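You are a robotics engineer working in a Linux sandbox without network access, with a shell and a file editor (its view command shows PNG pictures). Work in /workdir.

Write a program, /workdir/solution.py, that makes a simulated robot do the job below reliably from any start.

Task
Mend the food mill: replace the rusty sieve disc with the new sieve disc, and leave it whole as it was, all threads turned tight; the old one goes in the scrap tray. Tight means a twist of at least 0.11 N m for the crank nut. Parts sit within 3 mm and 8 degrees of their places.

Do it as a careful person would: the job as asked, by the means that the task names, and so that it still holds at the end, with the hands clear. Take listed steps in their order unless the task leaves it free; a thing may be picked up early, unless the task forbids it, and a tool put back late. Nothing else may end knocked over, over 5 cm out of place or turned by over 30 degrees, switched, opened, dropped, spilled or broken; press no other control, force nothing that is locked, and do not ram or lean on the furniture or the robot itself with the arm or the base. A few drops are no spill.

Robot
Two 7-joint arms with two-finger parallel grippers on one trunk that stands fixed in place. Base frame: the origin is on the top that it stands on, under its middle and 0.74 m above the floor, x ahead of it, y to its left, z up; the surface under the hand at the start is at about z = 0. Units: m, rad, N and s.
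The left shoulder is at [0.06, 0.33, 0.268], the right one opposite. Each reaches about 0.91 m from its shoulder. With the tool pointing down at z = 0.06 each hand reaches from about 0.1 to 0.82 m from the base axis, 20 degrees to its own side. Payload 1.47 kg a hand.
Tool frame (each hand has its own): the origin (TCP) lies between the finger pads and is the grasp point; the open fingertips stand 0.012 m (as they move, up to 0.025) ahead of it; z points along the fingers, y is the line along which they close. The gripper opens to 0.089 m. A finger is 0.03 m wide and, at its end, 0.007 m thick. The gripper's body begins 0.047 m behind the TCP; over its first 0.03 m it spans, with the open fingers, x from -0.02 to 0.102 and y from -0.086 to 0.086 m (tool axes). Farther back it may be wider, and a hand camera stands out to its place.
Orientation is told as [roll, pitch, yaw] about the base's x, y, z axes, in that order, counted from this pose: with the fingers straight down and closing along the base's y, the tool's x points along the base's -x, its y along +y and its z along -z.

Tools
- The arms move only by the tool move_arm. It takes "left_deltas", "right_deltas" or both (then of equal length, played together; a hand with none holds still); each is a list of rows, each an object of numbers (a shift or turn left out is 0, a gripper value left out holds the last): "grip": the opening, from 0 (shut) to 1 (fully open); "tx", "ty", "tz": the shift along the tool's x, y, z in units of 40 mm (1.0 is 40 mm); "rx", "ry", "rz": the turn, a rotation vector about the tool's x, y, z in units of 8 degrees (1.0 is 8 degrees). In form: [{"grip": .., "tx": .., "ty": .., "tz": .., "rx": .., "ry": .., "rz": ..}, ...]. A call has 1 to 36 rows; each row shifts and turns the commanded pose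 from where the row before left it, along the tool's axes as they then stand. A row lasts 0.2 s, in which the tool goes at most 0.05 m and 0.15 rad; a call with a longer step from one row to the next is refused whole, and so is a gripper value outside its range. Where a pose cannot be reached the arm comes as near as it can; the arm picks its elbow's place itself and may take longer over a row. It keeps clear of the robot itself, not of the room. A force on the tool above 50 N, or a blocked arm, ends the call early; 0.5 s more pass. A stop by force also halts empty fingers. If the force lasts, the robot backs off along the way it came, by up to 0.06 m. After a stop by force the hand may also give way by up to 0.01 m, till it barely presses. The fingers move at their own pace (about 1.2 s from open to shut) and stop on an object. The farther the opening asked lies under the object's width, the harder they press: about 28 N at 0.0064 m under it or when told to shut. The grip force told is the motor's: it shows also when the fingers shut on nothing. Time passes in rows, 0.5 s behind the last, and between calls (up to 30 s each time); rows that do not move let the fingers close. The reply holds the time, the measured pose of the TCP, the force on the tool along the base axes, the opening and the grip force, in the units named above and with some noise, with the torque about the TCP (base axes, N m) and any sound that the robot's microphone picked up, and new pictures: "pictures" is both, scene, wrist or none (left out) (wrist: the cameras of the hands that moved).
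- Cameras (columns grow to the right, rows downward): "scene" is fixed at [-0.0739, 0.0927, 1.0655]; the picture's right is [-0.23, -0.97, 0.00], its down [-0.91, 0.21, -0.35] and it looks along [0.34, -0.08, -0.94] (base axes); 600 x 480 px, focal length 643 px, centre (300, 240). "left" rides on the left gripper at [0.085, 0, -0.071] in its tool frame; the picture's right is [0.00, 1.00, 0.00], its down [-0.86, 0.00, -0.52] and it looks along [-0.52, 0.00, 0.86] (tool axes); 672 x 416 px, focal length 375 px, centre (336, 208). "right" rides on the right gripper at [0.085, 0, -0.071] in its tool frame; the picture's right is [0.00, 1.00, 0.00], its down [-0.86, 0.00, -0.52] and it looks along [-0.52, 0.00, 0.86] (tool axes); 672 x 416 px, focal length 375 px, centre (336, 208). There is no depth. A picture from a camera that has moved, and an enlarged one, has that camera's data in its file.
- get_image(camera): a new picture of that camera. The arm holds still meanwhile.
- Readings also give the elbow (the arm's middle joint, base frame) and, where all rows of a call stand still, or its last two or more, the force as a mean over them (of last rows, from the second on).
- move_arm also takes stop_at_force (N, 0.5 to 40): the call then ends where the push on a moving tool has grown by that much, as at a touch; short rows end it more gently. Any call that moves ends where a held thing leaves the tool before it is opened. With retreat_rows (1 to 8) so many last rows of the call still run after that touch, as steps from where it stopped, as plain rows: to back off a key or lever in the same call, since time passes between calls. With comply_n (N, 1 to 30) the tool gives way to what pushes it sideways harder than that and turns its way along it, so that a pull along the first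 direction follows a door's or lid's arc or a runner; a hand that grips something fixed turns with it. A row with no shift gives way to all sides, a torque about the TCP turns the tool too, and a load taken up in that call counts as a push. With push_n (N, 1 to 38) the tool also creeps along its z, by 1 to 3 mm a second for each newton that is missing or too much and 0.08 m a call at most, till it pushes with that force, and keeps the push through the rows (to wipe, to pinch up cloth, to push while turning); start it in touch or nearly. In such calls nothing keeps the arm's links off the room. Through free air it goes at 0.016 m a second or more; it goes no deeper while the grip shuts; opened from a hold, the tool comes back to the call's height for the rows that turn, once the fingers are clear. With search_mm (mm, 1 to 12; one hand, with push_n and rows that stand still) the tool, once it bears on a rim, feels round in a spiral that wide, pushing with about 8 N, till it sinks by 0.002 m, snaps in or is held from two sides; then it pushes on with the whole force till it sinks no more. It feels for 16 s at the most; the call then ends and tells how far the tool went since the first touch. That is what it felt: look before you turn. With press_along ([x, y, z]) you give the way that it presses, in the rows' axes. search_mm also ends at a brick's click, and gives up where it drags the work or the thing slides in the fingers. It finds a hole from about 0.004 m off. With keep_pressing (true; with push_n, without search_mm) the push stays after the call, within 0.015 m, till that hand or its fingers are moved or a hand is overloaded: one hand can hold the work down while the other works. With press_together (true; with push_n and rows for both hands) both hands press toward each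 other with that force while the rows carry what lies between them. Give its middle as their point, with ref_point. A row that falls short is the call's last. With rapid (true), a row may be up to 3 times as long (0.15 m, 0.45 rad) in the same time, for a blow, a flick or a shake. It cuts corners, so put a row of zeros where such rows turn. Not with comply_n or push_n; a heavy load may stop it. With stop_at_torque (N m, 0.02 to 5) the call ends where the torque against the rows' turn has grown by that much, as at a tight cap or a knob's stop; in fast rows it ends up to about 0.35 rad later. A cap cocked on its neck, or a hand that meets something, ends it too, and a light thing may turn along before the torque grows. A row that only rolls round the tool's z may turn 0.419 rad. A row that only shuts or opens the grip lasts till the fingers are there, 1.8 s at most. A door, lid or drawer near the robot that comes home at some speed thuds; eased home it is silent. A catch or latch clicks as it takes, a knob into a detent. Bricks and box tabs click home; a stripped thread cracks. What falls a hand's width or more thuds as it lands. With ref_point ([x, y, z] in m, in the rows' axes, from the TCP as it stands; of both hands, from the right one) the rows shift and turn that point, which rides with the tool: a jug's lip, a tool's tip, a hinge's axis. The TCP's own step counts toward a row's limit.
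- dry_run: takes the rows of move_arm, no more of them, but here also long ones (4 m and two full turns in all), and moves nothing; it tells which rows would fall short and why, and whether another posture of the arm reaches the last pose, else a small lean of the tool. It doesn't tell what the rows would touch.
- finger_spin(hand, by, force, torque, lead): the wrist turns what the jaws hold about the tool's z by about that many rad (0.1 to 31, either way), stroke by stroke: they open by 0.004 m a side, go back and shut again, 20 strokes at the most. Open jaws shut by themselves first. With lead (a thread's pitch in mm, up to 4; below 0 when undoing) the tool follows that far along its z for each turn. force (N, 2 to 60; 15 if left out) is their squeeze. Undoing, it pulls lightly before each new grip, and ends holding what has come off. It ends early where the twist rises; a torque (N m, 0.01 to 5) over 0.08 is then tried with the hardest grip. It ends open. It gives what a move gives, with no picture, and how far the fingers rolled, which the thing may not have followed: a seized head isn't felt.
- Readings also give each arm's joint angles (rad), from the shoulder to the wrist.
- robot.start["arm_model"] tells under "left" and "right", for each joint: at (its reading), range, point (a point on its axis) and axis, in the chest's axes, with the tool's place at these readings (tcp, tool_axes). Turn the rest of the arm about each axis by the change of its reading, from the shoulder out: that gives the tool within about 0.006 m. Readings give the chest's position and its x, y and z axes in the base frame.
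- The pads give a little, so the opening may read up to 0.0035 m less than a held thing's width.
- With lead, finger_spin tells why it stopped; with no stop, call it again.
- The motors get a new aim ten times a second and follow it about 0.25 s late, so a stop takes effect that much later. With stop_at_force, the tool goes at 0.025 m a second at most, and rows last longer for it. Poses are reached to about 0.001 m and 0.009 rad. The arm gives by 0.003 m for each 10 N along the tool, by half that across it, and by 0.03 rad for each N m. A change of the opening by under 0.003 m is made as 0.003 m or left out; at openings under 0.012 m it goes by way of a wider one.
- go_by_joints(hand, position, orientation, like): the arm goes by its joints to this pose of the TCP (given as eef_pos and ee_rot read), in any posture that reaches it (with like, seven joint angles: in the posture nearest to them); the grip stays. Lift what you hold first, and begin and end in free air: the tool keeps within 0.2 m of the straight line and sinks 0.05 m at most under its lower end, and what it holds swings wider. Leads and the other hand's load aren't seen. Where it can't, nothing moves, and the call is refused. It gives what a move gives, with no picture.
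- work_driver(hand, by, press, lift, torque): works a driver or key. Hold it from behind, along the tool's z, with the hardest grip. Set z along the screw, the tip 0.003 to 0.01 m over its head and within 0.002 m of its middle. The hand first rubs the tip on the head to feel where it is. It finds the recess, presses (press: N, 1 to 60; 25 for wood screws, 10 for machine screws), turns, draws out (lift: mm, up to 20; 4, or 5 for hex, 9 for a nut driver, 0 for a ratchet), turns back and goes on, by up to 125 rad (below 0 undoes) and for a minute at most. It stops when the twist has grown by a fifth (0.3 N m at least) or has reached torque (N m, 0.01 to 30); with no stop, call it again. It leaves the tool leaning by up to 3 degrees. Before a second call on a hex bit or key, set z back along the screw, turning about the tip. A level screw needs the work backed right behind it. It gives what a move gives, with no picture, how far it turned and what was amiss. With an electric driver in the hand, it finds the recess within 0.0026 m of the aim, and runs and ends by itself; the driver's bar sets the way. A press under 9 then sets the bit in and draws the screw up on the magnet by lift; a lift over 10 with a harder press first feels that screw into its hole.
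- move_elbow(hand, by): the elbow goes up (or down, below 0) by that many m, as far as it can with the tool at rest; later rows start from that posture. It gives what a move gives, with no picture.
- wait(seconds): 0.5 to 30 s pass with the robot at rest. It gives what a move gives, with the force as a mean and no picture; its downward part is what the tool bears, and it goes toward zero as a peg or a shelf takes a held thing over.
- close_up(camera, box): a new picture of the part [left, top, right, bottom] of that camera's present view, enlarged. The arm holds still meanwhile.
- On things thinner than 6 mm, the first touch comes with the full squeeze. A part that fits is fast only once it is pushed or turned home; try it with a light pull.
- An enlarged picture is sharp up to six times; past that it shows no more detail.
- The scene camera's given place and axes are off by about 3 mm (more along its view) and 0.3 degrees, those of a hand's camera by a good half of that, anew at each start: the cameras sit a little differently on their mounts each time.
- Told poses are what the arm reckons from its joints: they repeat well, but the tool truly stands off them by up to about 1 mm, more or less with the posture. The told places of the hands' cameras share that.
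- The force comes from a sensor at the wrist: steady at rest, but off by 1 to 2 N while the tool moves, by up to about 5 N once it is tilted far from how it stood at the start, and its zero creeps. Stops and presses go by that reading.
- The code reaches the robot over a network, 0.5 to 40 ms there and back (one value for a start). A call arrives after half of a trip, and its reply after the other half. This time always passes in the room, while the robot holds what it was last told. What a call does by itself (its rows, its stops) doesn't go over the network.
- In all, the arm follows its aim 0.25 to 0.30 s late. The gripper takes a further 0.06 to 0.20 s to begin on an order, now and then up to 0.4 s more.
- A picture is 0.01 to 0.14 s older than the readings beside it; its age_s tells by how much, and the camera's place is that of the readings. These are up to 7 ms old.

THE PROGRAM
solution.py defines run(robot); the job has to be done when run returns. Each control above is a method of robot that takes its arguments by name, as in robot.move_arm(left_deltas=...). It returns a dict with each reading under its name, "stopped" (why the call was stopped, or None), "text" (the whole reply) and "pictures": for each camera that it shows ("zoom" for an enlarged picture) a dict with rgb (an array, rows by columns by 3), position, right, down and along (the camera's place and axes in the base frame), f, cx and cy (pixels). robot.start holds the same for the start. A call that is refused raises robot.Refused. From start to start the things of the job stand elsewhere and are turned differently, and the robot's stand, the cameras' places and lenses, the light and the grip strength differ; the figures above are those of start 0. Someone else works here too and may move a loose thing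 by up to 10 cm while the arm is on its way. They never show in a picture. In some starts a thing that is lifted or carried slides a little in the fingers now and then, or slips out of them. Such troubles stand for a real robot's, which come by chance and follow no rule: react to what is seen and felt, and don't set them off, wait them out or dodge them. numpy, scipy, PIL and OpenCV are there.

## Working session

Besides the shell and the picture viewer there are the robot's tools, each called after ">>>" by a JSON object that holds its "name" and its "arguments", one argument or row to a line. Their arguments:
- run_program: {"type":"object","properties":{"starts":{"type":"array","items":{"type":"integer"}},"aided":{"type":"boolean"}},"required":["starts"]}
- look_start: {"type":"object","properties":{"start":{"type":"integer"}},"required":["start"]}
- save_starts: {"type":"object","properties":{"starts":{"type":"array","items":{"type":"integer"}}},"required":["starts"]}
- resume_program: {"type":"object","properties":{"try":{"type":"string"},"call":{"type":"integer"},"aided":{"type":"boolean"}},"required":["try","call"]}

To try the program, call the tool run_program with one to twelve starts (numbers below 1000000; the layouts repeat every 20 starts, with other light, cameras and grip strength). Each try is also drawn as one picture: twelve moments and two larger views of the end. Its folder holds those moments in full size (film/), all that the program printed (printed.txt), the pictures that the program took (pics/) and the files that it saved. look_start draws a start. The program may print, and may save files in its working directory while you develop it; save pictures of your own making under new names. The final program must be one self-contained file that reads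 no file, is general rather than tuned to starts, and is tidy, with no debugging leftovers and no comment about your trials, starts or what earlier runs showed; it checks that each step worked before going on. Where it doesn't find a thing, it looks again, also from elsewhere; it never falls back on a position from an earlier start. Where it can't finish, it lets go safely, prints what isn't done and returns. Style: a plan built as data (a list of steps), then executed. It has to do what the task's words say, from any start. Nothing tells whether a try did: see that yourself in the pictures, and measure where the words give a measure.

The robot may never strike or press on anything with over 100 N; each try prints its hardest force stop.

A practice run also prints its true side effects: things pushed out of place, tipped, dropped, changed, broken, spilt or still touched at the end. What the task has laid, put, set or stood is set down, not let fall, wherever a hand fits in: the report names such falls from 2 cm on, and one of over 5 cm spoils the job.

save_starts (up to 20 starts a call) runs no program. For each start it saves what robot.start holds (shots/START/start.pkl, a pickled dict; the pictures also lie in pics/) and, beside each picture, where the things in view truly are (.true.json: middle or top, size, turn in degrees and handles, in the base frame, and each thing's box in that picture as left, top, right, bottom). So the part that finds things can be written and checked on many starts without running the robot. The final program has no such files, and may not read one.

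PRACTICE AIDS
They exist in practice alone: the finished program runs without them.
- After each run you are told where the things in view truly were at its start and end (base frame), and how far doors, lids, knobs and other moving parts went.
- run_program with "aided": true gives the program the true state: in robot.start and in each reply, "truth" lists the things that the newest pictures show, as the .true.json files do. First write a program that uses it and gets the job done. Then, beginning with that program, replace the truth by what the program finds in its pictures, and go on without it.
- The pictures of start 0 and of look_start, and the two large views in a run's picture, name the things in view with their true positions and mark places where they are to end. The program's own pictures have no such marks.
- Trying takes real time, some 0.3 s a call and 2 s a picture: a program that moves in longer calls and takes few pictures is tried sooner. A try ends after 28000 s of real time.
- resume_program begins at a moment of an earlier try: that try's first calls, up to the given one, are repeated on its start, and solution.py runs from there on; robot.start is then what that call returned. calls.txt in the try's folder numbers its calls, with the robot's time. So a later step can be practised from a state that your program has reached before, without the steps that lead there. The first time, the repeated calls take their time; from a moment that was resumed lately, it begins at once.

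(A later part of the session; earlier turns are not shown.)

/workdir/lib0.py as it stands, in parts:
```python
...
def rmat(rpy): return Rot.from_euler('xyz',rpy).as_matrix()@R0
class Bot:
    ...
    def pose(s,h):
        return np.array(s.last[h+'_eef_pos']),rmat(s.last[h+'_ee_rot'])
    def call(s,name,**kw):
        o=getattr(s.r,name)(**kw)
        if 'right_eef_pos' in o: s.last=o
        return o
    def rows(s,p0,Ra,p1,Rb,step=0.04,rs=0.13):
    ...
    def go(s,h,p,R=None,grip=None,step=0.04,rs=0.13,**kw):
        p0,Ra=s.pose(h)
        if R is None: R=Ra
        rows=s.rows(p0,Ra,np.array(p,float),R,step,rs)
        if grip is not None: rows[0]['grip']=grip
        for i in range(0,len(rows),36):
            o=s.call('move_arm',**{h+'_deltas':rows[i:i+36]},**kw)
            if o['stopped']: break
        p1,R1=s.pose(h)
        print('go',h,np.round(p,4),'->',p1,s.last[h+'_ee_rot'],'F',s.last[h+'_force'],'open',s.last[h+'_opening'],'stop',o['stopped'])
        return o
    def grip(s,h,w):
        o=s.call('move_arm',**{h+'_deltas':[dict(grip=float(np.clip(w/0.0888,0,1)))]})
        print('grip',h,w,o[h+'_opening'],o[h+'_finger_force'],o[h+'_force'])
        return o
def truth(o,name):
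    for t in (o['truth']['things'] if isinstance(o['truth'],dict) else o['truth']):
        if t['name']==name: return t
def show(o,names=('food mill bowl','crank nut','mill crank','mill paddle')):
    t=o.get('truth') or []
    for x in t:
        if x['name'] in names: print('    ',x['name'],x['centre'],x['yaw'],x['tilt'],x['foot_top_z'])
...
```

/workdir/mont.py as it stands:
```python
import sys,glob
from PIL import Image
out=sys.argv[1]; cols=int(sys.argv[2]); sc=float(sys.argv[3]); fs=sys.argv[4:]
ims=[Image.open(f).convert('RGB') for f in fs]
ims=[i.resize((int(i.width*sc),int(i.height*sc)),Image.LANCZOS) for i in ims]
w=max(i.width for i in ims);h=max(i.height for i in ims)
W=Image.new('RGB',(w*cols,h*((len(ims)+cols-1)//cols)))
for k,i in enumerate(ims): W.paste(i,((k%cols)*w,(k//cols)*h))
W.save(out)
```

View /workdir/a.png

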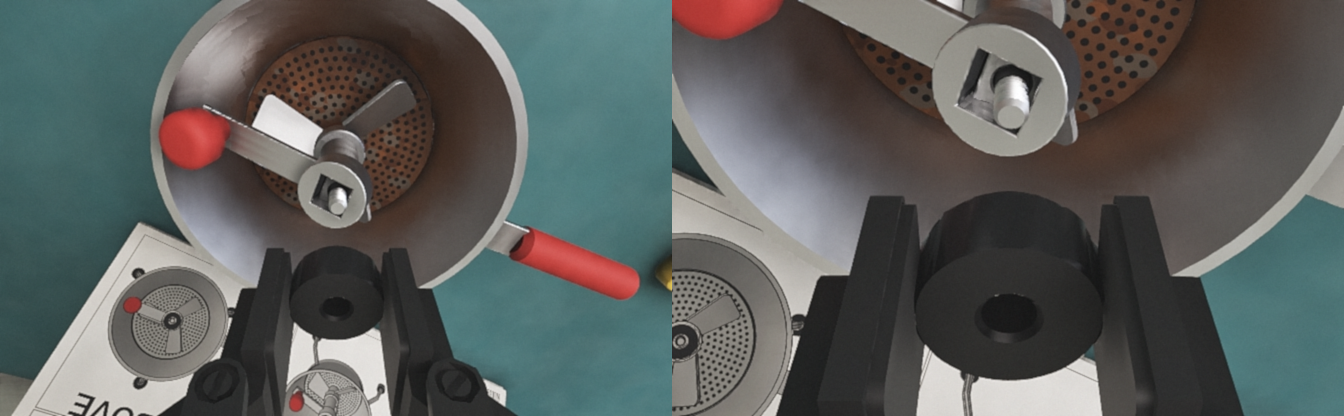

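```bash
cd /workdir; python3 - <<'E'
s=open('lib0.py').read()
s=s.replace("        if grip is not None: rows[0]['grip']=grip\n","        if grip is not None: rows[0]['grip']=grip\n        if not kw: rows+=[dict(tx=0.0)]*3\n")
s+='''
def look(b,h='right',names=('food mill bowl','crank nut','mill crank','mill paddle','sieve disc','rusty sieve disc')):
    o=b.call('get_image',camera=h); show(o,names); return o
def zoom(b,h,P,half=0.05):
    p,R=b.pose(h); cam=p+R@np.array([0.085,0,-0.071])
    al=R@np.array([-0.519,0,0.855]); dn=R@np.array([-0.855,0,-0.519]); rt=R@np.array([0,1,0.])
    d=np.array(P)-cam; z=d@al; u=336+375*(d@rt)/z; v=208+375*(d@dn)/z; r=375*half/z
    w=r*672/416
    u=np.clip(u,w,672-w); v=np.clip(v,r,416-r)
    return b.call('close_up',camera=h,box=[int(u-w),int(v-r),int(u+w),int(v+r)])
def yawR(a): return rmat([0,0,a])
'''
open('lib0.py','w').write(s)
E
cat lib0.py > solution.py; cat >> solution.py <<'E'
def run(robot):
    b=Bot(robot)
    c=np.array([0.313,-0.0685,0])
    b.go('right',[0.42,-0.27,0.19],yawR(0))
    b.go('right',[0.42,-0.27,0.045])
    b.go('right',[0.42,-0.27,0.02],step=0.003,stop_at_force=3)
    look(b,names=('crank nut',))
    b.grip('right',0.05)
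    b.go('right',[0.42,-0.27,0.08])
    look(b,names=('crank nut',)); zoom(b,'right',[0.42,-0.27,0.01],0.03)
    b.go('right',[0.42,-0.27,0.2])
    b.go('right',c+[-0.03,0,0.19],rmat([0,-0.5,0]))
    look(b,names=('mill crank',)); zoom(b,'right',c+[0,-0.02,0.1],0.05)
    b.go('right',c+[0,0,0.19],yawR(np.radians(3-90)))
    look(b,names=('mill crank',)); zoom(b,'right',c+[0,0,0.1],0.03)
    b.go('right',c+[0,-0.001,0.124],step=0.005,stop_at_force=5)
    look(b,names=('mill crank',))
    b.grip('right',0.0)
    look(b,names=('mill crank',))
    b.go('right',c+[0,-0.001,0.19],step=0.004,stop_at_force=10)
    look(b); zoom(b,'right',c+[0,0,0.1],0.03)
E
```

```text
(no output)
```

>>> {"name": "resume_program", "arguments": {
  "try": "004_start9",
  "call": 23,
  "aided": true
}}

```text
start 9: the program ran to its end; ended at 244 s after 22 calls; force stops 0; side effects: mill crank is still touched; picture: runs/005_start9/film.png
truly, at the start (base frame, m): food mill bowl middle [0.321, -0.017, 0.059], turned -90.0 degrees; sieve disc middle [0.227, -0.27, 0.01], turned -167.0 degrees; mill paddle middle [0.313, -0.077, 0.07], turned -90.0 degrees; mill crank middle [0.313, -0.1, 0.11], turned -90.0 degrees; crank nut middle [0.313, -0.068, 0.117], turned -90.0 degrees; rusty sieve disc middle [0.313, -0.068, 0.042], turned -90.0 degrees; scrap tray inside top [0.25, 0.32, 0.004], turned -90.0 degrees; leaflet middle [0.585, 0.006, 0.133], turned -99.0 degrees; scrap tray middle [0.25, 0.32, 0.01], turned -90.0 degrees
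truly, at the end (base frame, m): food mill bowl middle [0.321, -0.017, 0.059], turned -90.0 degrees; sieve disc middle [0.227, -0.27, 0.01], turned -167.0 degrees; mill paddle middle [0.313, -0.077, 0.07], turned -87.0 degrees; mill crank middle [0.315, -0.104, 0.171], turned -87.0 degrees; crank nut middle [0.42, -0.27, 0.009], turned -91.0 degrees; rusty sieve disc middle [0.313, -0.069, 0.042], turned -90.0 degrees; scrap tray inside top [0.25, 0.32, 0.004], turned -90.0 degrees; leaflet middle [0.585, 0.006, 0.133], turned -99.0 degrees; scrap tray middle [0.25, 0.32, 0.01], turned -90.0 degrees
go right [ 0.42 -0.27  0.19] -> [ 0.4205 -0.269   0.1902] [-0.004, -0.004, 0.0] F [-0.2, -0.2, 0.2] open 0.03 stop None
go right [ 0.42  -0.27   0.045] -> [ 0.4196 -0.2695  0.0446] [-0.002, -0.002, 0.0] F [0.3, -0.1, 0.2] open 0.03 stop None
go right [ 0.42 -0.27  0.02] -> [ 0.4196 -0.2698  0.0293] [-0.002, -0.002, 0.0] F [0.2, -0.1, 0.7] open 0.03 stop stopped in row 8 (right hand): the force on the tool changed by as much as was asked; the commanded pose now lies on the row's line, as far along as the tool got
     crank nut [0.42, -0.27, 0.009] -91.0 0 [0.0, 0.017]
grip right 0.05 0.05 0.0 [0.3, -0.1, 0.1]
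go right [ 0.42 -0.27  0.08] -> [ 0.4201 -0.2705  0.08  ] [0.0, -0.002, 0.0] F [0.1, -0.2, 0.2] open 0.05 stop None
     crank nut [0.42, -0.27, 0.009] -91.0 0 [0.0, 0.017]
go right [ 0.42 -0.27  0.2 ] -> [ 0.42   -0.2699  0.2001] [0.0, -0.002, 0.0] F [0.2, -0.2, 0.3] open 0.05 stop None
go right [ 0.283  -0.0685  0.19  ] -> [ 0.2822 -0.0689  0.1901] [-0.002, -0.494, 0.007] F [-0.1, -0.1, 0.2] open 0.05 stop None
     mill crank [0.314, -0.103, 0.104] -87.0 18 [0.073, 0.136]
go right [ 0.313  -0.0685  0.19  ] -> [ 0.313  -0.0683  0.1901] [0.005, 0.0, -1.522] F [0.2, -0.2, 0.3] open 0.05 stop None
     mill crank [0.314, -0.103, 0.104] -87.0 18 [0.073, 0.136]
go right [ 0.313  -0.0695  0.124 ] -> [ 0.3138 -0.0696  0.1244] [0.003, 0.0, -1.522] F [0.2, -0.6, 0.6] open 0.05 stop None
     mill crank [0.314, -0.103, 0.104] -87.0 18 [0.073, 0.136]
grip right 0.0 0.0328 27.7 [0.2, -0.4, 0.8]
     mill crank [0.316, -0.103, 0.104] -87.0 19 [0.073, 0.136]
go right [ 0.313  -0.0695  0.19  ] -> [ 0.3135 -0.0704  0.191 ] [0.005, 0.0, -1.52] F [0.3, -0.4, -0.7] open 0.0328 stop None
     food mill bowl [0.321, -0.017, 0.059] -90.0 0 [0.0, 0.119]
     sieve disc [0.227, -0.27, 0.01] -167.0 0 [0.0, 0.02]
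     mill paddle [0.313, -0.077, 0.07] -87.0 0 [0.036, 0.104]
     mill crank [0.315, -0.104, 0.171] -87.0 19 [0.139, 0.203]
     crank nut [0.42, -0.27, 0.009] -91.0 0 [0.0, 0.017]
     rusty sieve disc [0.313, -0.069, 0.042] -90.0 0 [0.032, 0.052]
```

```bash
cd /workdir; d=$(ls -d runs/* | tail -1); ls $d/pics/*.png; cat $d/printed.txt;  python3 mont.py a.png 2 1 $(ls $d/pics/*zoom.png | tail -4)
```

```text
runs/005_start9/pics/031_zoom.png
runs/005_start9/pics/036_right.png
runs/005_start9/pics/039_right.png
runs/005_start9/pics/040_zoom.png
runs/005_start9/pics/043_right.png
runs/005_start9/pics/044_zoom.png
runs/005_start9/pics/047_right.png
runs/005_start9/pics/048_zoom.png
runs/005_start9/pics/050_right.png
runs/005_start9/pics/052_right.png
runs/005_start9/pics/054_right.png
runs/005_start9/pics/055_zoom.png
go right [ 0.42 -0.27  0.19] -> [ 0.4205 -0.269   0.1902] [-0.004, -0.004, 0.0] F [-0.2, -0.2, 0.2] open 0.03 stop None
go right [ 0.42  -0.27   0.045] -> [ 0.4196 -0.2695  0.0446] [-0.002, -0.002, 0.0] F [0.3, -0.1, 0.2] open 0.03 stop None
go right [ 0.42 -0.27  0.02] -> [ 0.4196 -0.2698  0.0293] [-0.002, -0.002, 0.0] F [0.2, -0.1, 0.7] open 0.03 stop stopped in row 8 (right hand): the force on the tool changed by as much as was asked; the commanded pose now lies on the row's line, as far along as the tool got
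     crank nut [0.42, -0.27, 0.009] -91.0 0 [0.0, 0.017]
grip right 0.05 0.05 0.0 [0.3, -0.1, 0.1]
go right [ 0.42 -0.27  0.08] -> [ 0.4201 -0.2705  0.08  ] [0.0, -0.002, 0.0] F [0.1, -0.2, 0.2] open 0.05 stop None
     crank nut [0.42, -0.27, 0.009] -91.0 0 [0.0, 0.017]
go right [ 0.42 -0.27  0.2 ] -> [ 0.42   -0.2699  0.2001] [0.0, -0.002, 0.0] F [0.2, -0.2, 0.3] open 0.05 stop None
go right [ 0.283  -0.0685  0.19  ] -> [ 0.2822 -0.0689  0.1901] [-0.002, -0.494, 0.007] F [-0.1, -0.1, 0.2] open 0.05 stop None
     mill crank [0.314, -0.103, 0.104] -87.0 18 [0.073, 0.136]
go right [ 0.313  -0.0685  0.19  ] -> [ 0.313  -0.0683  0.1901] [0.005, 0.0, -1.522] F [0.2, -0.2, 0.3] open 0.05 stop None
     mill crank [0.314, -0.103, 0.104] -87.0 18 [0.073, 0.136]
go right [ 0.313  -0.0695  0.124 ] -> [ 0.3138 -0.0696  0.1244] [0.003, 0.0, -1.522] F [0.2, -0.6, 0.6] open 0.05 stop None
     mill crank [0.314, -0.103, 0.104] -87.0 18 [0.073, 0.136]
grip right 0.0 0.0328 27.7 [0.2, -0.4, 0.8]
     mill crank [0.316, -0.103, 0.104] -87.0 19 [0.073, 0.136]
go right [ 0.313  -0.0695  0.19  ] -> [ 0.3135 -0.0704  0.191 ] [0.005, 0.0, -1.52] F [0.3, -0.4, -0.7] open 0.0328 stop None
     food mill bowl [0.321, -0.017, 0.059] -90.0 0 [0.0, 0.119]
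     sieve disc [0.227, -0.27, 0.01] -167.0 0 [0.0, 0.02]
     mill paddle [0.313, -0.077, 0.07] -87.0 0 [0.036, 0.104]
     mill crank [0.315, -0.104, 0.171] -87.0 19 [0.139, 0.203]
     crank nut [0.42, -0.27, 0.009] -91.0 0 [0.0, 0.017]
     rusty sieve disc [0.313, -0.069, 0.042] -90.0 0 [0.032, 0.052]
```

View /workdir/a.png

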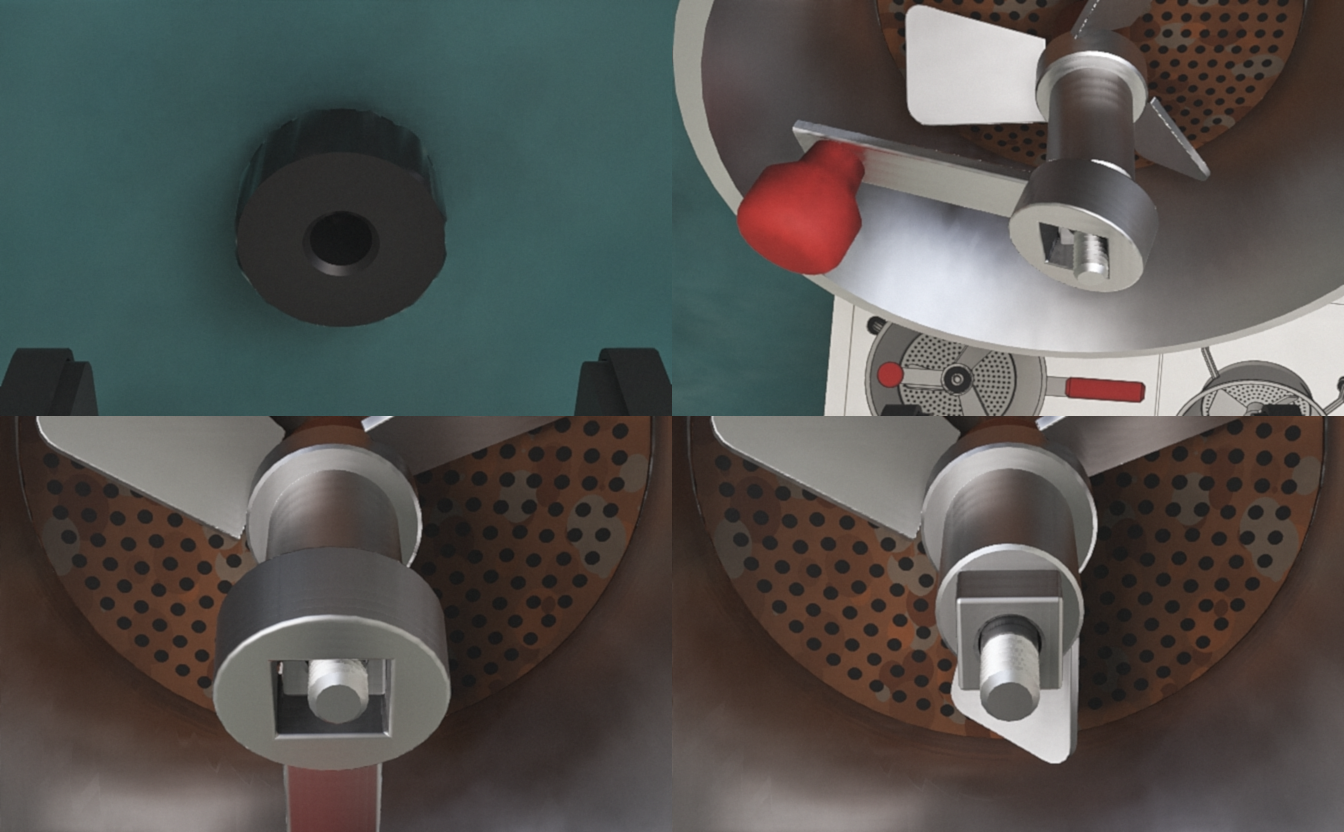

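```bash
cd /workdir; cat lib0.py > solution.py; cat >> solution.py <<'E'
def run(robot):
    b=Bot(robot)
    c=np.array([0.313,-0.0685,0])
    p,R=b.pose('right')
    Rt=R@Rot.from_rotvec([0,np.radians(-19),0]).as_matrix()
    b.go('right',[0.35,-0.36,0.19],Rt)
    look(b,names=('mill crank',))
    b.go('right',[0.35,-0.36,0.05])
    b.go('right',[0.35,-0.36,0.015],step=0.003,stop_at_force=3)
    look(b,names=('mill crank',))
    b.grip('right',0.05)
    b.go('right',[0.35,-0.36,0.09])
    look(b,names=('mill crank',))
    b.go('right',[0.35,-0.40,0.09],rmat([0,-0.6,0]))
    look(b,names=('mill crank',)); zoom(b,'right',[0.35,-0.40,0.01],0.045)
    b.go('right',[0.35,-0.36,0.2],yawR(0))
    b.go('right',c+[0,0,0.19],yawR(np.radians(3)))
    look(b,names=('mill paddle',)); zoom(b,'right',c+[0,0,0.09],0.045)
    b.go('right',c+[0,0,0.1],step=0.005,stop_at_force=5)
    b.grip('right',0.0)
    look(b,names=('mill paddle',))
    b.go('right',c+[0,0,0.2],step=0.004,stop_at_force=10)
    look(b)
    b.go('right',[0.48,-0.38,0.2])
    b.go('right',[0.48,-0.38,0.08])
    b.go('right',[0.48,-0.38,0.05],step=0.003,stop_at_force=3)
    look(b,names=('mill paddle',))
    b.grip('right',0.05)
    b.go('right',[0.48,-0.38,0.13])
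    look(b,names=('mill paddle',)); zoom(b,'right',[0.48,-0.38,0.035],0.05)
    b.go('right',[0.48,-0.38,0.11],rmat([0,-0.7,0]))
    look(b,names=('mill paddle',)); zoom(b,'right',[0.48,-0.38,0.035],0.05)
    b.go('right',[0.48,-0.38,0.2],yawR(0))
    b.go('right',c+[0,0,0.19],yawR(0))
    look(b); zoom(b,'right',c+[0,0,0.07],0.06)
    b.go('right',[0.227,-0.27,0.19])
    b.go('right',[0.227,-0.27,0.08])
    look(b); zoom(b,'right',[0.227,-0.27,0.01],0.05)
E
```

```text
(no output)
```

>>> {"name": "resume_program", "arguments": {
  "try": "005_start9",
  "call": 45,
  "aided": true
}}

```text
start 9: the program ran to its end; ended at 297 s after 39 calls; force stops 0; side effects: none; picture: runs/006_start9/film.png
truly, at the start (base frame, m): food mill bowl middle [0.321, -0.017, 0.059], turned -90.0 degrees; sieve disc middle [0.227, -0.27, 0.01], turned -167.0 degrees; mill paddle middle [0.313, -0.077, 0.07], turned -90.0 degrees; mill crank middle [0.313, -0.1, 0.11], turned -90.0 degrees; crank nut middle [0.313, -0.068, 0.117], turned -90.0 degrees; rusty sieve disc middle [0.313, -0.068, 0.042], turned -90.0 degrees; scrap tray inside top [0.25, 0.32, 0.004], turned -90.0 degrees; leaflet middle [0.585, 0.006, 0.133], turned -99.0 degrees; scrap tray middle [0.25, 0.32, 0.01], turned -90.0 degrees
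truly, at the end (base frame, m): food mill bowl middle [0.321, -0.017, 0.059], turned -90.0 degrees; sieve disc middle [0.227, -0.27, 0.01], turned -167.0 degrees; mill paddle middle [0.48, -0.389, 0.034], turned -86.0 degrees; mill crank middle [0.353, -0.397, 0.017], turned -86.0 degrees; rusty sieve disc middle [0.313, -0.069, 0.042], turned -90.0 degrees; scrap tray inside top [0.25, 0.32, 0.004], turned -90.0 degrees; scrap tray middle [0.25, 0.32, 0.01], turned -90.0 degrees; leaflet middle [0.585, 0.006, 0.133], turned -99.0 degrees
sieve disc [0.227, -0.27, 0.01] -167.0 0 [0.0, 0.02]
     mill paddle [0.313, -0.077, 0.17] -86.0 0 [0.136, 0.204]
     mill crank [0.353, -0.397, 0.017] -86.0 0 [0.0, 0.034]
     crank nut [0.42, -0.27, 0.009] -91.0 0 [0.0, 0.017]
     rusty sieve disc [0.313, -0.069, 0.042] -90.0 0 [0.032, 0.052]
go right [ 0.48 -0.38  0.2 ] -> [ 0.4794 -0.3803  0.2009] [0.005, 0.007, 0.054] F [0.1, 0.2, -0.8] open 0.022 stop None
go right [ 0.48 -0.38  0.08] -> [ 0.4802 -0.3806  0.0797] [0.005, 0.007, 0.052] F [0.2, -0.3, -0.9] open 0.022 stop None
go right [ 0.48 -0.38  0.05] -> [ 0.4806 -0.38    0.0646] [0.004, 0.005, 0.054] F [0.0, 0.5, 0.8] open 0.022 stop stopped in row 7 (right hand): the force on the tool changed by as much as was asked; the commanded pose now lies on the row's line, as far along as the tool got
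     mill paddle [0.48, -0.389, 0.034] -87.0 0 [0.0, 0.068]
grip right 0.05 0.0504 0.1 [-0.2, 0.2, 0.5]
go right [ 0.48 -0.38  0.13] -> [ 0.48   -0.3807  0.1303] [0.004, 0.005, 0.054] F [-0.1, -0.1, 0.3] open 0.0504 stop None
     mill paddle [0.48, -0.389, 0.034] -86.0 0 [0.0, 0.068]
go right [ 0.48 -0.38  0.11] -> [ 0.4795 -0.3797  0.1094] [-0.003, -0.704, 0.0] F [0.0, 0.1, 0.3] open 0.0504 stop None
     mill paddle [0.48, -0.389, 0.034] -86.0 0 [0.0, 0.068]
go right [ 0.48 -0.38  0.2 ] -> [ 0.4802 -0.3801  0.1998] [0.003, 0.002, 0.0] F [0.1, 0.3, 0.6] open 0.0504 stop None
go right [ 0.313  -0.0685  0.19  ] -> [ 0.3127 -0.0691  0.1904] [0.0, 0.0, 0.0] F [-0.2, -0.2, 0.5] open 0.0504 stop None
     food mill bowl [0.321, -0.017, 0.059] -90.0 0 [0.0, 0.119]
     sieve disc [0.227, -0.27, 0.01] -167.0 0 [0.0, 0.02]
     mill paddle [0.48, -0.389, 0.034] -86.0 0 [0.0, 0.068]
     mill crank [0.353, -0.397, 0.017] -86.0 0 [0.0, 0.034]
     crank nut [0.42, -0.27, 0.009] -91.0 0 [0.0, 0.017]
     rusty sieve disc [0.313, -0.069, 0.042] -90.0 0 [0.032, 0.052]
go right [ 0.227 -0.27   0.19 ] -> [ 0.2552 -0.203   0.19  ] [0.002, 0.0, -0.002] F [0.0, 0.0, 0.4] open 0.0504 stop None
go right [ 0.227 -0.27   0.08 ] -> [ 0.2268 -0.2695  0.08  ] [0.0, 0.0, -0.002] F [0.1, -0.3, 0.6] open 0.0504 stop None
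     food mill bowl [0.321, -0.017, 0.059] -90.0 0 [0.0, 0.119]
     sieve disc [0.227, -0.27, 0.01] -167.0 0 [0.0, 0.02]
     mill paddle [0.48, -0.389, 0.034] -86.0 0 [0.0, 0.068]
     mill crank [0.353, -0.397, 0.017] -86.0 0 [0.0, 0.034]
     crank nut [0.42, -0.27, 0.009] -91.0 0 [0.0, 0.017]
     rusty sieve disc [0.313, -0.069, 0.042] -90.0 0 [0.032, 0.052]
```

```bash
cd /workdir; d=$(ls -d runs/* | tail -1); ls $d/pics/*.png | tr '\n' ' ';  python3 mont.py a.png 2 1 $(ls $d/pics/*zoom.png | tail -6)
```

```text
runs/006_start9/pics/057_zoom.png runs/006_start9/pics/059_right.png runs/006_start9/pics/062_right.png runs/006_start9/pics/065_right.png runs/006_start9/pics/068_right.png runs/006_start9/pics/069_zoom.png runs/006_start9/pics/072_right.png runs/006_start9/pics/073_zoom.png runs/006_start9/pics/076_right.png runs/006_start9/pics/079_right.png runs/006_start9/pics/083_right.png runs/006_start9/pics/086_right.png runs/006_start9/pics/087_zoom.png runs/006_start9/pics/089_right.png runs/006_start9/pics/090_zoom.png runs/006_start9/pics/094_right.png runs/006_start9/pics/095_zoom.png runs/006_start9/pics/098_right.png runs/006_start9/pics/099_zoom.png 
```

View /workdir/a.png

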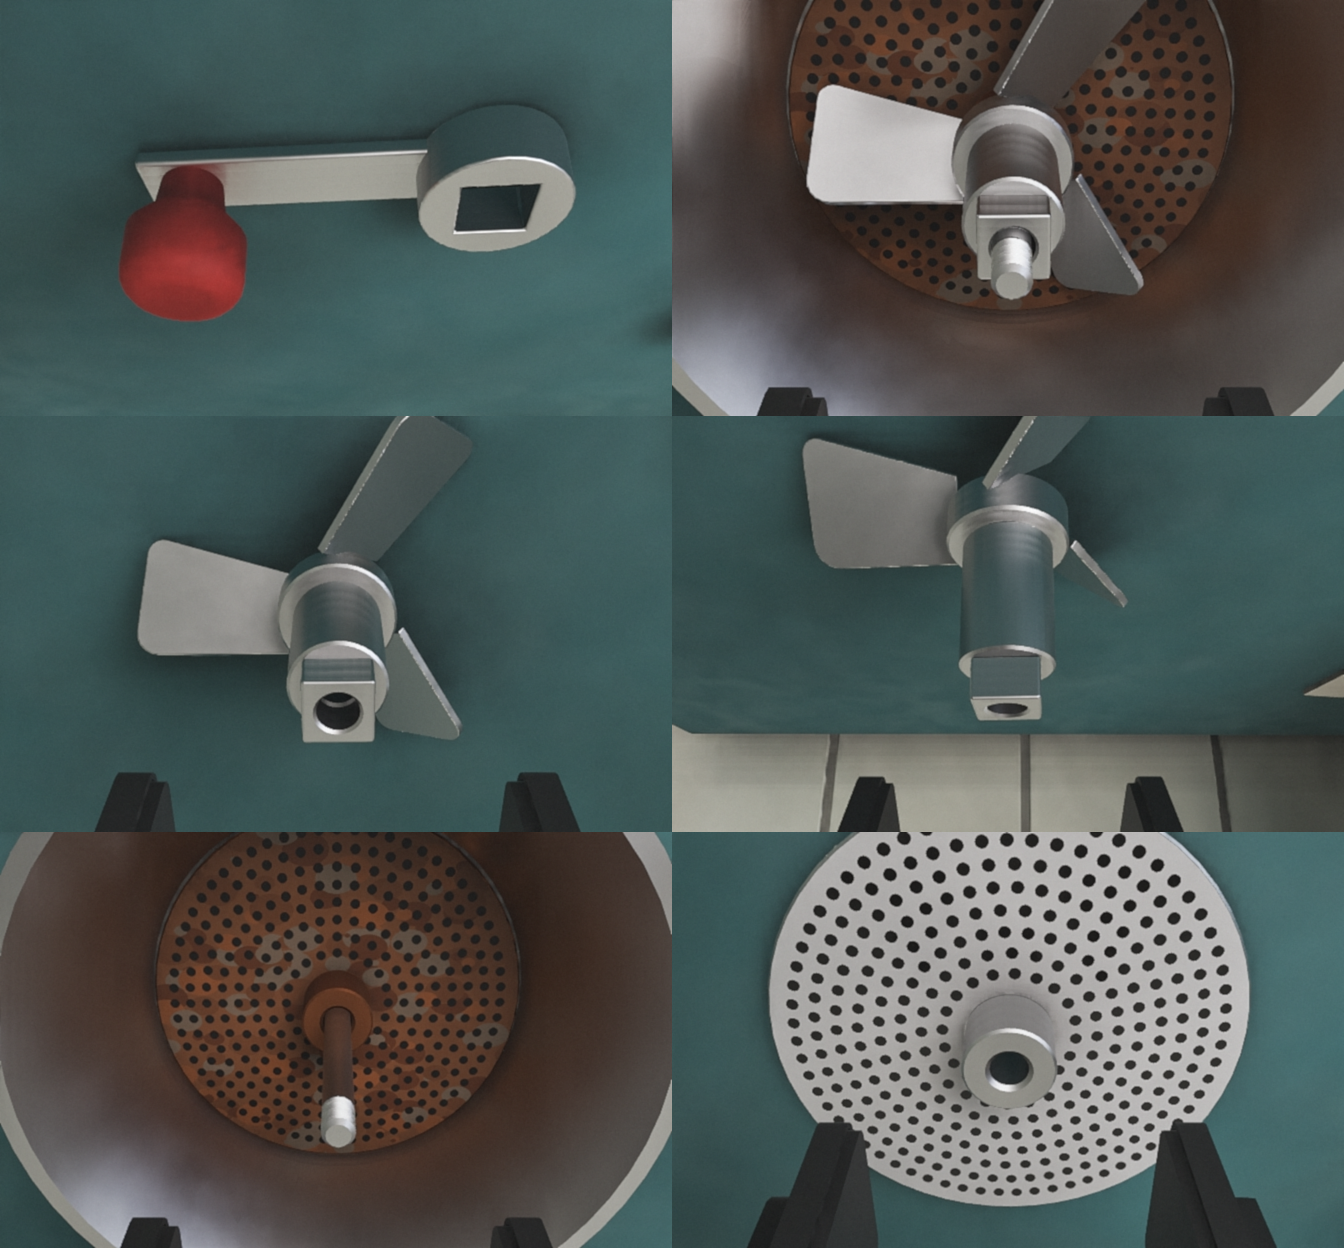

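```bash
cd /workdir; cat lib0.py > solution.py; cat >> solution.py <<'E'
def run(robot):
    b=Bot(robot)
    c=np.array([0.313,-0.0685,0])
    N=('food mill bowl','rusty sieve disc')
    # finger length: touch the table
    b.go('right',[0.33,-0.25,0.08])
    for w in (0.088,0.05,0.033,0.021,0.0):
        b.grip('right',w)
        b.go('right',[0.33,-0.25,0.03])
        b.go('right',[0.33,-0.25,0.0],step=0.001,stop_at_force=2)
        b.go('right',[0.33,-0.25,0.05])
    b.go('right',[0.33,-0.35,0.25],grip=0.5)
    b.go('left',c+[0,0,0.25],yawR(-0.8),grip=0.45)
    look(b,'left',N)
    b.go('left',c+[0,0,0.12])
    b.go('left',c+[0,0,0.06],step=0.003,stop_at_force=3)
    look(b,'left',N); b.call('get_image',camera='scene')
    b.grip('left',0.0)
    look(b,'left',N)
    b.go('left',c+[0,0,0.17],step=0.004,stop_at_force=10)
    look(b,'left',N); zoom(b,'left',c+[0,0,0.16],0.03)
    b.go('left',[0.25,0.32,0.17],yawR(0))
    b.go('left',[0.25,0.32,0.05])
    b.go('left',[0.25,0.32,0.02],step=0.003,stop_at_force=3)
    look(b,'left',N)
    b.grip('left',0.04)
    b.go('left',[0.25,0.32,0.2])
    look(b,'left',N)
    b.go('right',c+[0,0,0.19],yawR(0))
    look(b,'right',N); zoom(b,'right',c+[0,0,0.07],0.06)
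E
```

```text
(no output)
```

>>> {"name": "resume_program", "arguments": {
  "try": "006_start9",
  "call": 84,
  "aided": true
}}

```text
start 9: the program ran to its end; ended at 364 s after 43 calls; force stops 0; side effects: none; picture: runs/007_start9/film.png
truly, at the start (base frame, m): food mill bowl middle [0.321, -0.017, 0.059], turned -90.0 degrees; sieve disc middle [0.227, -0.27, 0.01], turned -167.0 degrees; mill paddle middle [0.313, -0.077, 0.07], turned -90.0 degrees; mill crank middle [0.313, -0.1, 0.11], turned -90.0 degrees; crank nut middle [0.313, -0.068, 0.117], turned -90.0 degrees; rusty sieve disc middle [0.313, -0.068, 0.042], turned -90.0 degrees; scrap tray inside top [0.25, 0.32, 0.004], turned -90.0 degrees; leaflet middle [0.585, 0.006, 0.133], turned -99.0 degrees; scrap tray middle [0.25, 0.32, 0.01], turned -90.0 degrees
truly, at the end (base frame, m): food mill bowl middle [0.321, -0.017, 0.059], turned -90.0 degrees; sieve disc middle [0.227, -0.27, 0.01], turned -167.0 degrees; mill paddle middle [0.48, -0.389, 0.034], turned -86.0 degrees; mill crank middle [0.353, -0.397, 0.017], turned -87.0 degrees; crank nut middle [0.42, -0.27, 0.009], turned -91.0 degrees; rusty sieve disc middle [0.251, 0.321, 0.014], turned -44.0 degrees; scrap tray inside top [0.25, 0.32, 0.004], turned -90.0 degrees; scrap tray middle [0.25, 0.32, 0.01], turned -90.0 degrees; leaflet middle [0.585, 0.006, 0.133], turned -99.0 degrees
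[ 0.331  -0.3499  0.25  ] [-0.002, 0.003, -0.002] F [-0.2, -0.2, 0.0] open 0.044 stop None
go left [ 0.313  -0.0685  0.25  ] -> [ 0.3138 -0.0685  0.2495] [0.002, -0.001, -0.799] F [-0.3, -0.1, -0.9] open 0.04 stop None
     food mill bowl [0.321, -0.017, 0.059] -90.0 0 [0.0, 0.119]
     rusty sieve disc [0.313, -0.068, 0.042] -90.0 0 [0.032, 0.052]
go left [ 0.313  -0.0685  0.12  ] -> [ 0.3124 -0.068   0.1206] [0.002, -0.001, -0.799] F [-0.3, 0.1, -0.5] open 0.04 stop None
go left [ 0.313  -0.0685  0.06  ] -> [ 0.3128 -0.068   0.072 ] [0.002, -0.001, -0.799] F [-0.8, 1.0, 0.5] open 0.04 stop stopped in row 19 (left hand): the force on the tool changed by as much as was asked; the commanded pose now lies on the row's line, as far along as the tool got
     food mill bowl [0.321, -0.017, 0.059] -90.0 0 [0.0, 0.119]
     rusty sieve disc [0.313, -0.069, 0.042] -90.0 0 [0.032, 0.052]
grip left 0.0 0.022 27.6 [-0.2, -0.1, 0.3]
     food mill bowl [0.321, -0.017, 0.059] -90.0 0 [0.0, 0.119]
     rusty sieve disc [0.313, -0.069, 0.042] -90.0 0 [0.032, 0.052]
go left [ 0.313  -0.0685  0.17  ] -> [ 0.3126 -0.0682  0.1696] [0.002, -0.003, -0.799] F [-0.3, 0.0, -1.9] open 0.022 stop None
     food mill bowl [0.321, -0.017, 0.059] -90.0 0 [0.0, 0.119]
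     rusty sieve disc [0.312, -0.069, 0.139] -90.0 0 [0.129, 0.15]
go left [0.25 0.32 0.17] -> [0.2493 0.3194 0.1707] [0.002, 0.0, -0.004] F [-0.2, -0.3, -1.3] open 0.022 stop None
go left [0.25 0.32 0.05] -> [0.2497 0.3203 0.0494] [0.002, 0.0, -0.004] F [-0.5, -0.4, -1.4] open 0.022 stop None
go left [0.25 0.32 0.02] -> [0.2502 0.3207 0.0437] [0.002, 0.0, 0.002] F [-0.6, -0.1, -0.2] open 0.022 stop stopped in row 4 (left hand): the force on the tool changed by as much as was asked; the commanded pose now lies on the row's line, as far along as the tool got
     food mill bowl [0.321, -0.017, 0.059] -90.0 0 [0.0, 0.119]
     rusty sieve disc [0.251, 0.321, 0.014] -44.0 0 [0.004, 0.024]
grip left 0.04 0.04 0.2 [-0.5, -0.1, -0.7]
go left [0.25 0.32 0.2 ] -> [0.2501 0.3196 0.2004] [0.002, 0.0, 0.002] F [-0.5, -0.5, -1.0] open 0.04 stop None
     food mill bowl [0.321, -0.017, 0.059] -90.0 0 [0.0, 0.119]
     rusty sieve disc [0.251, 0.321, 0.014] -44.0 0 [0.004, 0.024]
go right [ 0.313  -0.0685  0.19  ] -> [ 0.3123 -0.068   0.1896] [-0.002, 0.005, -0.002] F [0.1, -0.2, 0.4] open 0.044 stop None
     food mill bowl [0.321, -0.017, 0.059] -90.0 0 [0.0, 0.119]
     rusty sieve disc [0.251, 0.321, 0.014] -44.0 0 [0.004, 0.024]
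```

```bash
cd /workdir; d=$(ls -d runs/* | tail -1); head -22 $d/printed.txt | cut -c1-170;  python3 mont.py a.png 3 0.75 $(ls $d/pics/*.png | tail -9)
```

```text
go right [ 0.33 -0.25  0.08] -> [ 0.3303 -0.2496  0.08  ] [0.0, 0.0, -0.004] F [-0.2, 0.2, 0.6] open 0.0504 stop None
grip right 0.088 0.0884 0.0 [-0.2, 0.2, 0.6]
go right [ 0.33 -0.25  0.03] -> [ 0.3294 -0.2503  0.03  ] [0.0, 0.0, -0.004] F [0.2, 0.2, 0.7] open 0.0884 stop None
go right [ 0.33 -0.25  0.  ] -> [ 0.3301 -0.2505  0.0126] [0.0, 0.0, -0.004] F [0.0, -0.1, 1.1] open 0.0884 stop stopped in row 20 (right hand): the force on the tool cha
go right [ 0.33 -0.25  0.05] -> [ 0.3296 -0.2504  0.05  ] [0.0, 0.0, -0.004] F [0.0, 0.1, 0.2] open 0.0884 stop None
grip right 0.05 0.0504 0.0 [0.0, 0.1, 0.2]
go right [ 0.33 -0.25  0.03] -> [ 0.3306 -0.2493  0.0302] [0.0, 0.0, -0.004] F [0.1, -0.1, 0.2] open 0.0504 stop None
go right [ 0.33 -0.25  0.  ] -> [ 0.3301 -0.2489  0.0231] [0.0, 0.0, -0.004] F [-0.2, 0.1, 1.2] open 0.0504 stop stopped in row 10 (right hand): the force on the tool cha
go right [ 0.33 -0.25  0.05] -> [ 0.3305 -0.2503  0.0496] [0.0, 0.0, -0.004] F [0.3, 0.1, 0.9] open 0.0504 stop None
grip right 0.033 0.0332 0.0 [0.3, 0.2, 0.7]
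go right [ 0.33 -0.25  0.03] -> [ 0.3293 -0.2504  0.0302] [0.0, 0.0, -0.004] F [-0.2, -0.1, 0.5] open 0.0332 stop None
go right [ 0.33 -0.25  0.  ] -> [ 0.3294 -0.2499  0.025 ] [0.0, 0.0, -0.004] F [0.2, 0.0, 1.1] open 0.0332 stop stopped in row 7 (right hand): the force on the tool chang
go right [ 0.33 -0.25  0.05] -> [ 0.3299 -0.25    0.0498] [0.0, 0.0, -0.004] F [0.0, 0.2, 0.3] open 0.0332 stop None
grip right 0.021 0.0212 0.0 [-0.1, 0.1, 0.3]
go right [ 0.33 -0.25  0.03] -> [ 0.3297 -0.2503  0.0301] [0.0, 0.0, -0.004] F [0.0, 0.1, 0.6] open 0.0212 stop None
go right [ 0.33 -0.25  0.  ] -> [ 0.3305 -0.25    0.0256] [0.0, 0.0, -0.004] F [0.0, 0.2, 0.9] open 0.0212 stop stopped in row 7 (right hand): the force on the tool chang
go right [ 0.33 -0.25  0.05] -> [ 0.3294 -0.2503  0.0498] [0.0, 0.0, -0.004] F [-0.1, -0.2, 0.4] open 0.0212 stop None
grip right 0.0 0.0 20.0 [-0.1, -0.2, 0.5]
go right [ 0.33 -0.25  0.03] -> [ 0.33   -0.2499  0.0299] [0.0, 0.0, -0.004] F [0.0, 0.1, 0.7] open 0.0 stop None
go right [ 0.33 -0.25  0.  ] -> [ 0.3303 -0.2495  0.0246] [0.0, 0.0, -0.004] F [0.0, -0.1, 1.1] open 0.0 stop stopped in row 8 (right hand): the force on the tool changed
go right [ 0.33 -0.25  0.05] -> [ 0.3298 -0.2506  0.05  ] [0.0, 0.0, -0.004] F [0.2, -0.1, 0.1] open 0.0 stop None
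go right [ 0.33 -0.35  0.25] -> [ 0.331  -0.3499  0.25  ] [-0.002, 0.003, -0.002] F [-0.2, -0.2, 0.0] open 0.044 stop None
```

View /workdir/a.png

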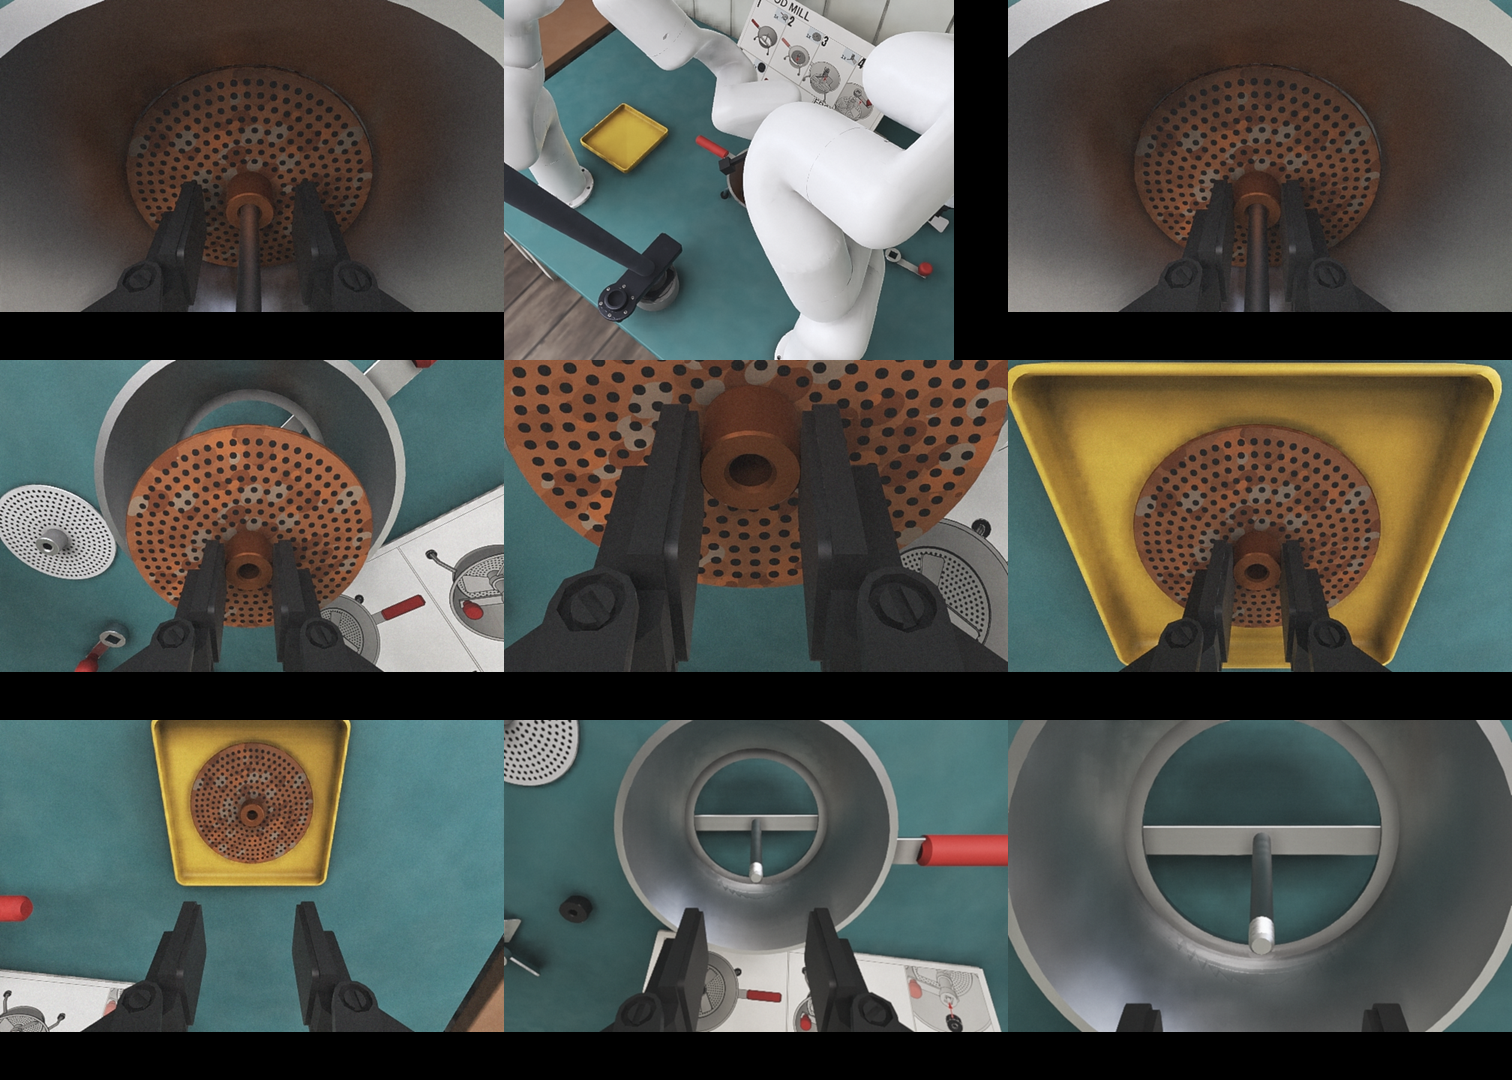

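```bash
cd /workdir; cat lib0.py > solution.py; cat >> solution.py <<'E'
def run(robot):
    b=Bot(robot)
    c=np.array([0.313,-0.0685,0])
    N=('food mill bowl','sieve disc')
    b.go('right',[0.3,-0.22,0.19])
    b.go('right',[0.227,-0.27,0.08])
    b.go('right',[0.227,-0.27,0.033],step=0.01)
    b.grip('right',0.0)
    b.go('right',[0.227,-0.27,0.08])
    b.go('right',[0.3,-0.25,0.17])
    b.go('right',c+[0,0,0.165])
    look(b,'right',N)
    b.go('right',c+[0.002,0,0.16])
    b.go('right',c+[0.002,0,0.074],step=0.002,stop_at_force=6)
    look(b,'right',N)
    b.go('right',c+[0.00,0,0.074],step=0.002,stop_at_force=6)
    look(b,'right',N)
    b.grip('right',0.035)
    look(b,'right',N)
    b.go('right',c+[0.00,0,0.2])
    N=('food mill bowl','mill paddle')
    b.go('right',[0.48,-0.38,0.2],yawR(np.radians(4)),grip=0.5)
    b.go('right',[0.48,-0.38,0.0646],step=0.02)
    b.grip('right',0.0)
    b.go('right',[0.48,-0.38,0.2])
    b.go('right',c+[0,0,0.2],yawR(0))
    look(b,'right',N)
    b.go('right',c+[0,0.002,0.175])
    b.go('right',c+[0,0.002,0.095],step=0.002,stop_at_force=6)
    look(b,'right',N)
    b.go('right',c+[0,0.0,0.095],step=0.002,stop_at_force=6)
    look(b,'right',N)
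    b.grip('right',0.04)
    b.go('right',c+[0,0,0.2])
    look(b,'right',N)
    N=('food mill bowl','mill paddle','mill crank')
    o=look(b,'right',N)
    b.go('right',[0.35,-0.365,0.2],yawR(np.radians(-87)),grip=0.6)
    o=look(b,'right',N)
    t=truth(o,'mill crank'); a=np.radians(t['yaw']); h=np.array(t['centre'])-0.0315*np.array([np.cos(a),np.sin(a),0]); h[2]=0
    b.go('right',h+[0,0,0.027],step=0.02)
    b.grip('right',0.0)
    look(b,'right',N)
    b.go('right',h+[0,0,0.17])
    b.go('right',c+[0,0,0.17],yawR(np.radians(-90)))
    look(b,'right',N); zoom(b,'right',c+[0,0,0.14],0.03)
    b.go('right',c+[0,0,0.11],step=0.002,stop_at_force=6)
    look(b,'right',N); zoom(b,'right',c+[0,0,0.11],0.03)
E
```

```text
(no output)
```

>>> {"name": "resume_program", "arguments": {
  "try": "007_start9",
  "call": 127,
  "aided": true
}}

```text
start 9: the program ran to its end; ended at 430 s after 44 calls; force stops 0; side effects: mill crank is still touched; picture: runs/008_start9/film.png
truly, at the start (base frame, m): food mill bowl middle [0.321, -0.017, 0.059], turned -90.0 degrees; sieve disc middle [0.227, -0.27, 0.01], turned -167.0 degrees; mill paddle middle [0.313, -0.077, 0.07], turned -90.0 degrees; mill crank middle [0.313, -0.1, 0.11], turned -90.0 degrees; crank nut middle [0.313, -0.068, 0.117], turned -90.0 degrees; rusty sieve disc middle [0.313, -0.068, 0.042], turned -90.0 degrees; scrap tray inside top [0.25, 0.32, 0.004], turned -90.0 degrees; leaflet middle [0.585, 0.006, 0.133], turned -99.0 degrees; scrap tray middle [0.25, 0.32, 0.01], turned -90.0 degrees
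truly, at the end (base frame, m): food mill bowl middle [0.321, -0.018, 0.059], turned -90.0 degrees; sieve disc middle [0.312, -0.069, 0.042], turned -158.0 degrees; mill paddle middle [0.309, -0.078, 0.07], turned -102.0 degrees; mill crank middle [0.315, -0.101, 0.121], turned -89.0 degrees; crank nut middle [0.42, -0.27, 0.009], turned -91.0 degrees; rusty sieve disc middle [0.251, 0.321, 0.014], turned -44.0 degrees; scrap tray inside top [0.25, 0.32, 0.004], turned -90.0 degrees; scrap tray middle [0.25, 0.32, 0.01], turned -90.0 degrees; leaflet middle [0.585, 0.006, 0.133], turned -99.0 degrees
commanded pose now lies on the row's line, as far along as the tool got
     food mill bowl [0.321, -0.018, 0.059] -90.0 0 [0.0, 0.119]
     mill paddle [0.312, -0.076, 0.136] -95.0 0 [0.101, 0.171]
go right [ 0.313  -0.0685  0.095 ] -> [ 0.3134 -0.0672  0.1678] [0.0, 0.004, 0.002] F [0.0, -0.3, -0.3] open 0.022 stop stopped in row 4 (right hand): the force on the tool changed by as much as was asked; the commanded pose now lies on the row's line, as far along as the tool got
     food mill bowl [0.321, -0.018, 0.059] -90.0 0 [0.0, 0.119]
     mill paddle [0.312, -0.076, 0.136] -95.0 3 [0.099, 0.172]
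grip right 0.04 0.0404 0.0 [0.0, 0.2, -0.1]
go right [ 0.313  -0.0685  0.2   ] -> [ 0.313  -0.0678  0.1993] [0.0, 0.004, 0.002] F [0.0, -0.5, 0.0] open 0.0404 stop None
     food mill bowl [0.321, -0.018, 0.059] -90.0 0 [0.0, 0.119]
     mill paddle [0.309, -0.078, 0.07] -102.0 0 [0.036, 0.104]
     food mill bowl [0.321, -0.018, 0.059] -90.0 0 [0.0, 0.119]
     mill paddle [0.309, -0.078, 0.07] -102.0 0 [0.036, 0.104]
go right [ 0.35  -0.365  0.2  ] -> [ 0.3492 -0.365   0.201 ] [0.005, -0.002, -1.517] F [0.4, -0.2, 0.1] open 0.0532 stop None
     food mill bowl [0.321, -0.018, 0.059] -90.0 0 [0.0, 0.119]
     mill crank [0.353, -0.397, 0.017] -87.0 0 [0.0, 0.034]
go right [ 0.3514 -0.3655  0.027 ] -> [ 0.3506 -0.3653  0.0274] [0.005, -0.002, -1.518] F [-0.2, -0.4, -0.2] open 0.0532 stop None
grip right 0.0 0.0328 28.2 [-0.3, -0.1, 0.2]
     food mill bowl [0.321, -0.018, 0.059] -90.0 0 [0.0, 0.119]
     mill crank [0.352, -0.397, 0.017] -86.0 0 [0.0, 0.034]
go right [ 0.3514 -0.3655  0.17  ] -> [ 0.3516 -0.3655  0.1698] [0.005, 0.0, -1.517] F [0.0, -0.2, -0.1] open 0.0328 stop None
go right [ 0.313  -0.0685  0.17  ] -> [ 0.314  -0.0685  0.1685] [0.0, -0.004, -1.574] F [0.0, -0.2, -0.5] open 0.0328 stop None
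     food mill bowl [0.321, -0.018, 0.059] -90.0 0 [0.0, 0.119]
     mill paddle [0.309, -0.078, 0.07] -102.0 0 [0.036, 0.104]
     mill crank [0.314, -0.101, 0.158] -89.0 0 [0.141, 0.175]
go right [ 0.313  -0.0685  0.11  ] -> [ 0.3143 -0.0685  0.1314] [0.0, -0.004, -1.574] F [-0.3, -0.4, 0.7] open 0.0328 stop stopped in row 23 (right hand): the force on the tool changed by as much as was asked; the commanded pose now lies on the row's line, as far along as the tool got
     food mill bowl [0.321, -0.018, 0.059] -90.0 0 [0.0, 0.119]
     mill paddle [0.309, -0.078, 0.07] -102.0 0 [0.036, 0.104]
     mill crank [0.315, -0.101, 0.121] -89.0 0 [0.104, 0.138]
```

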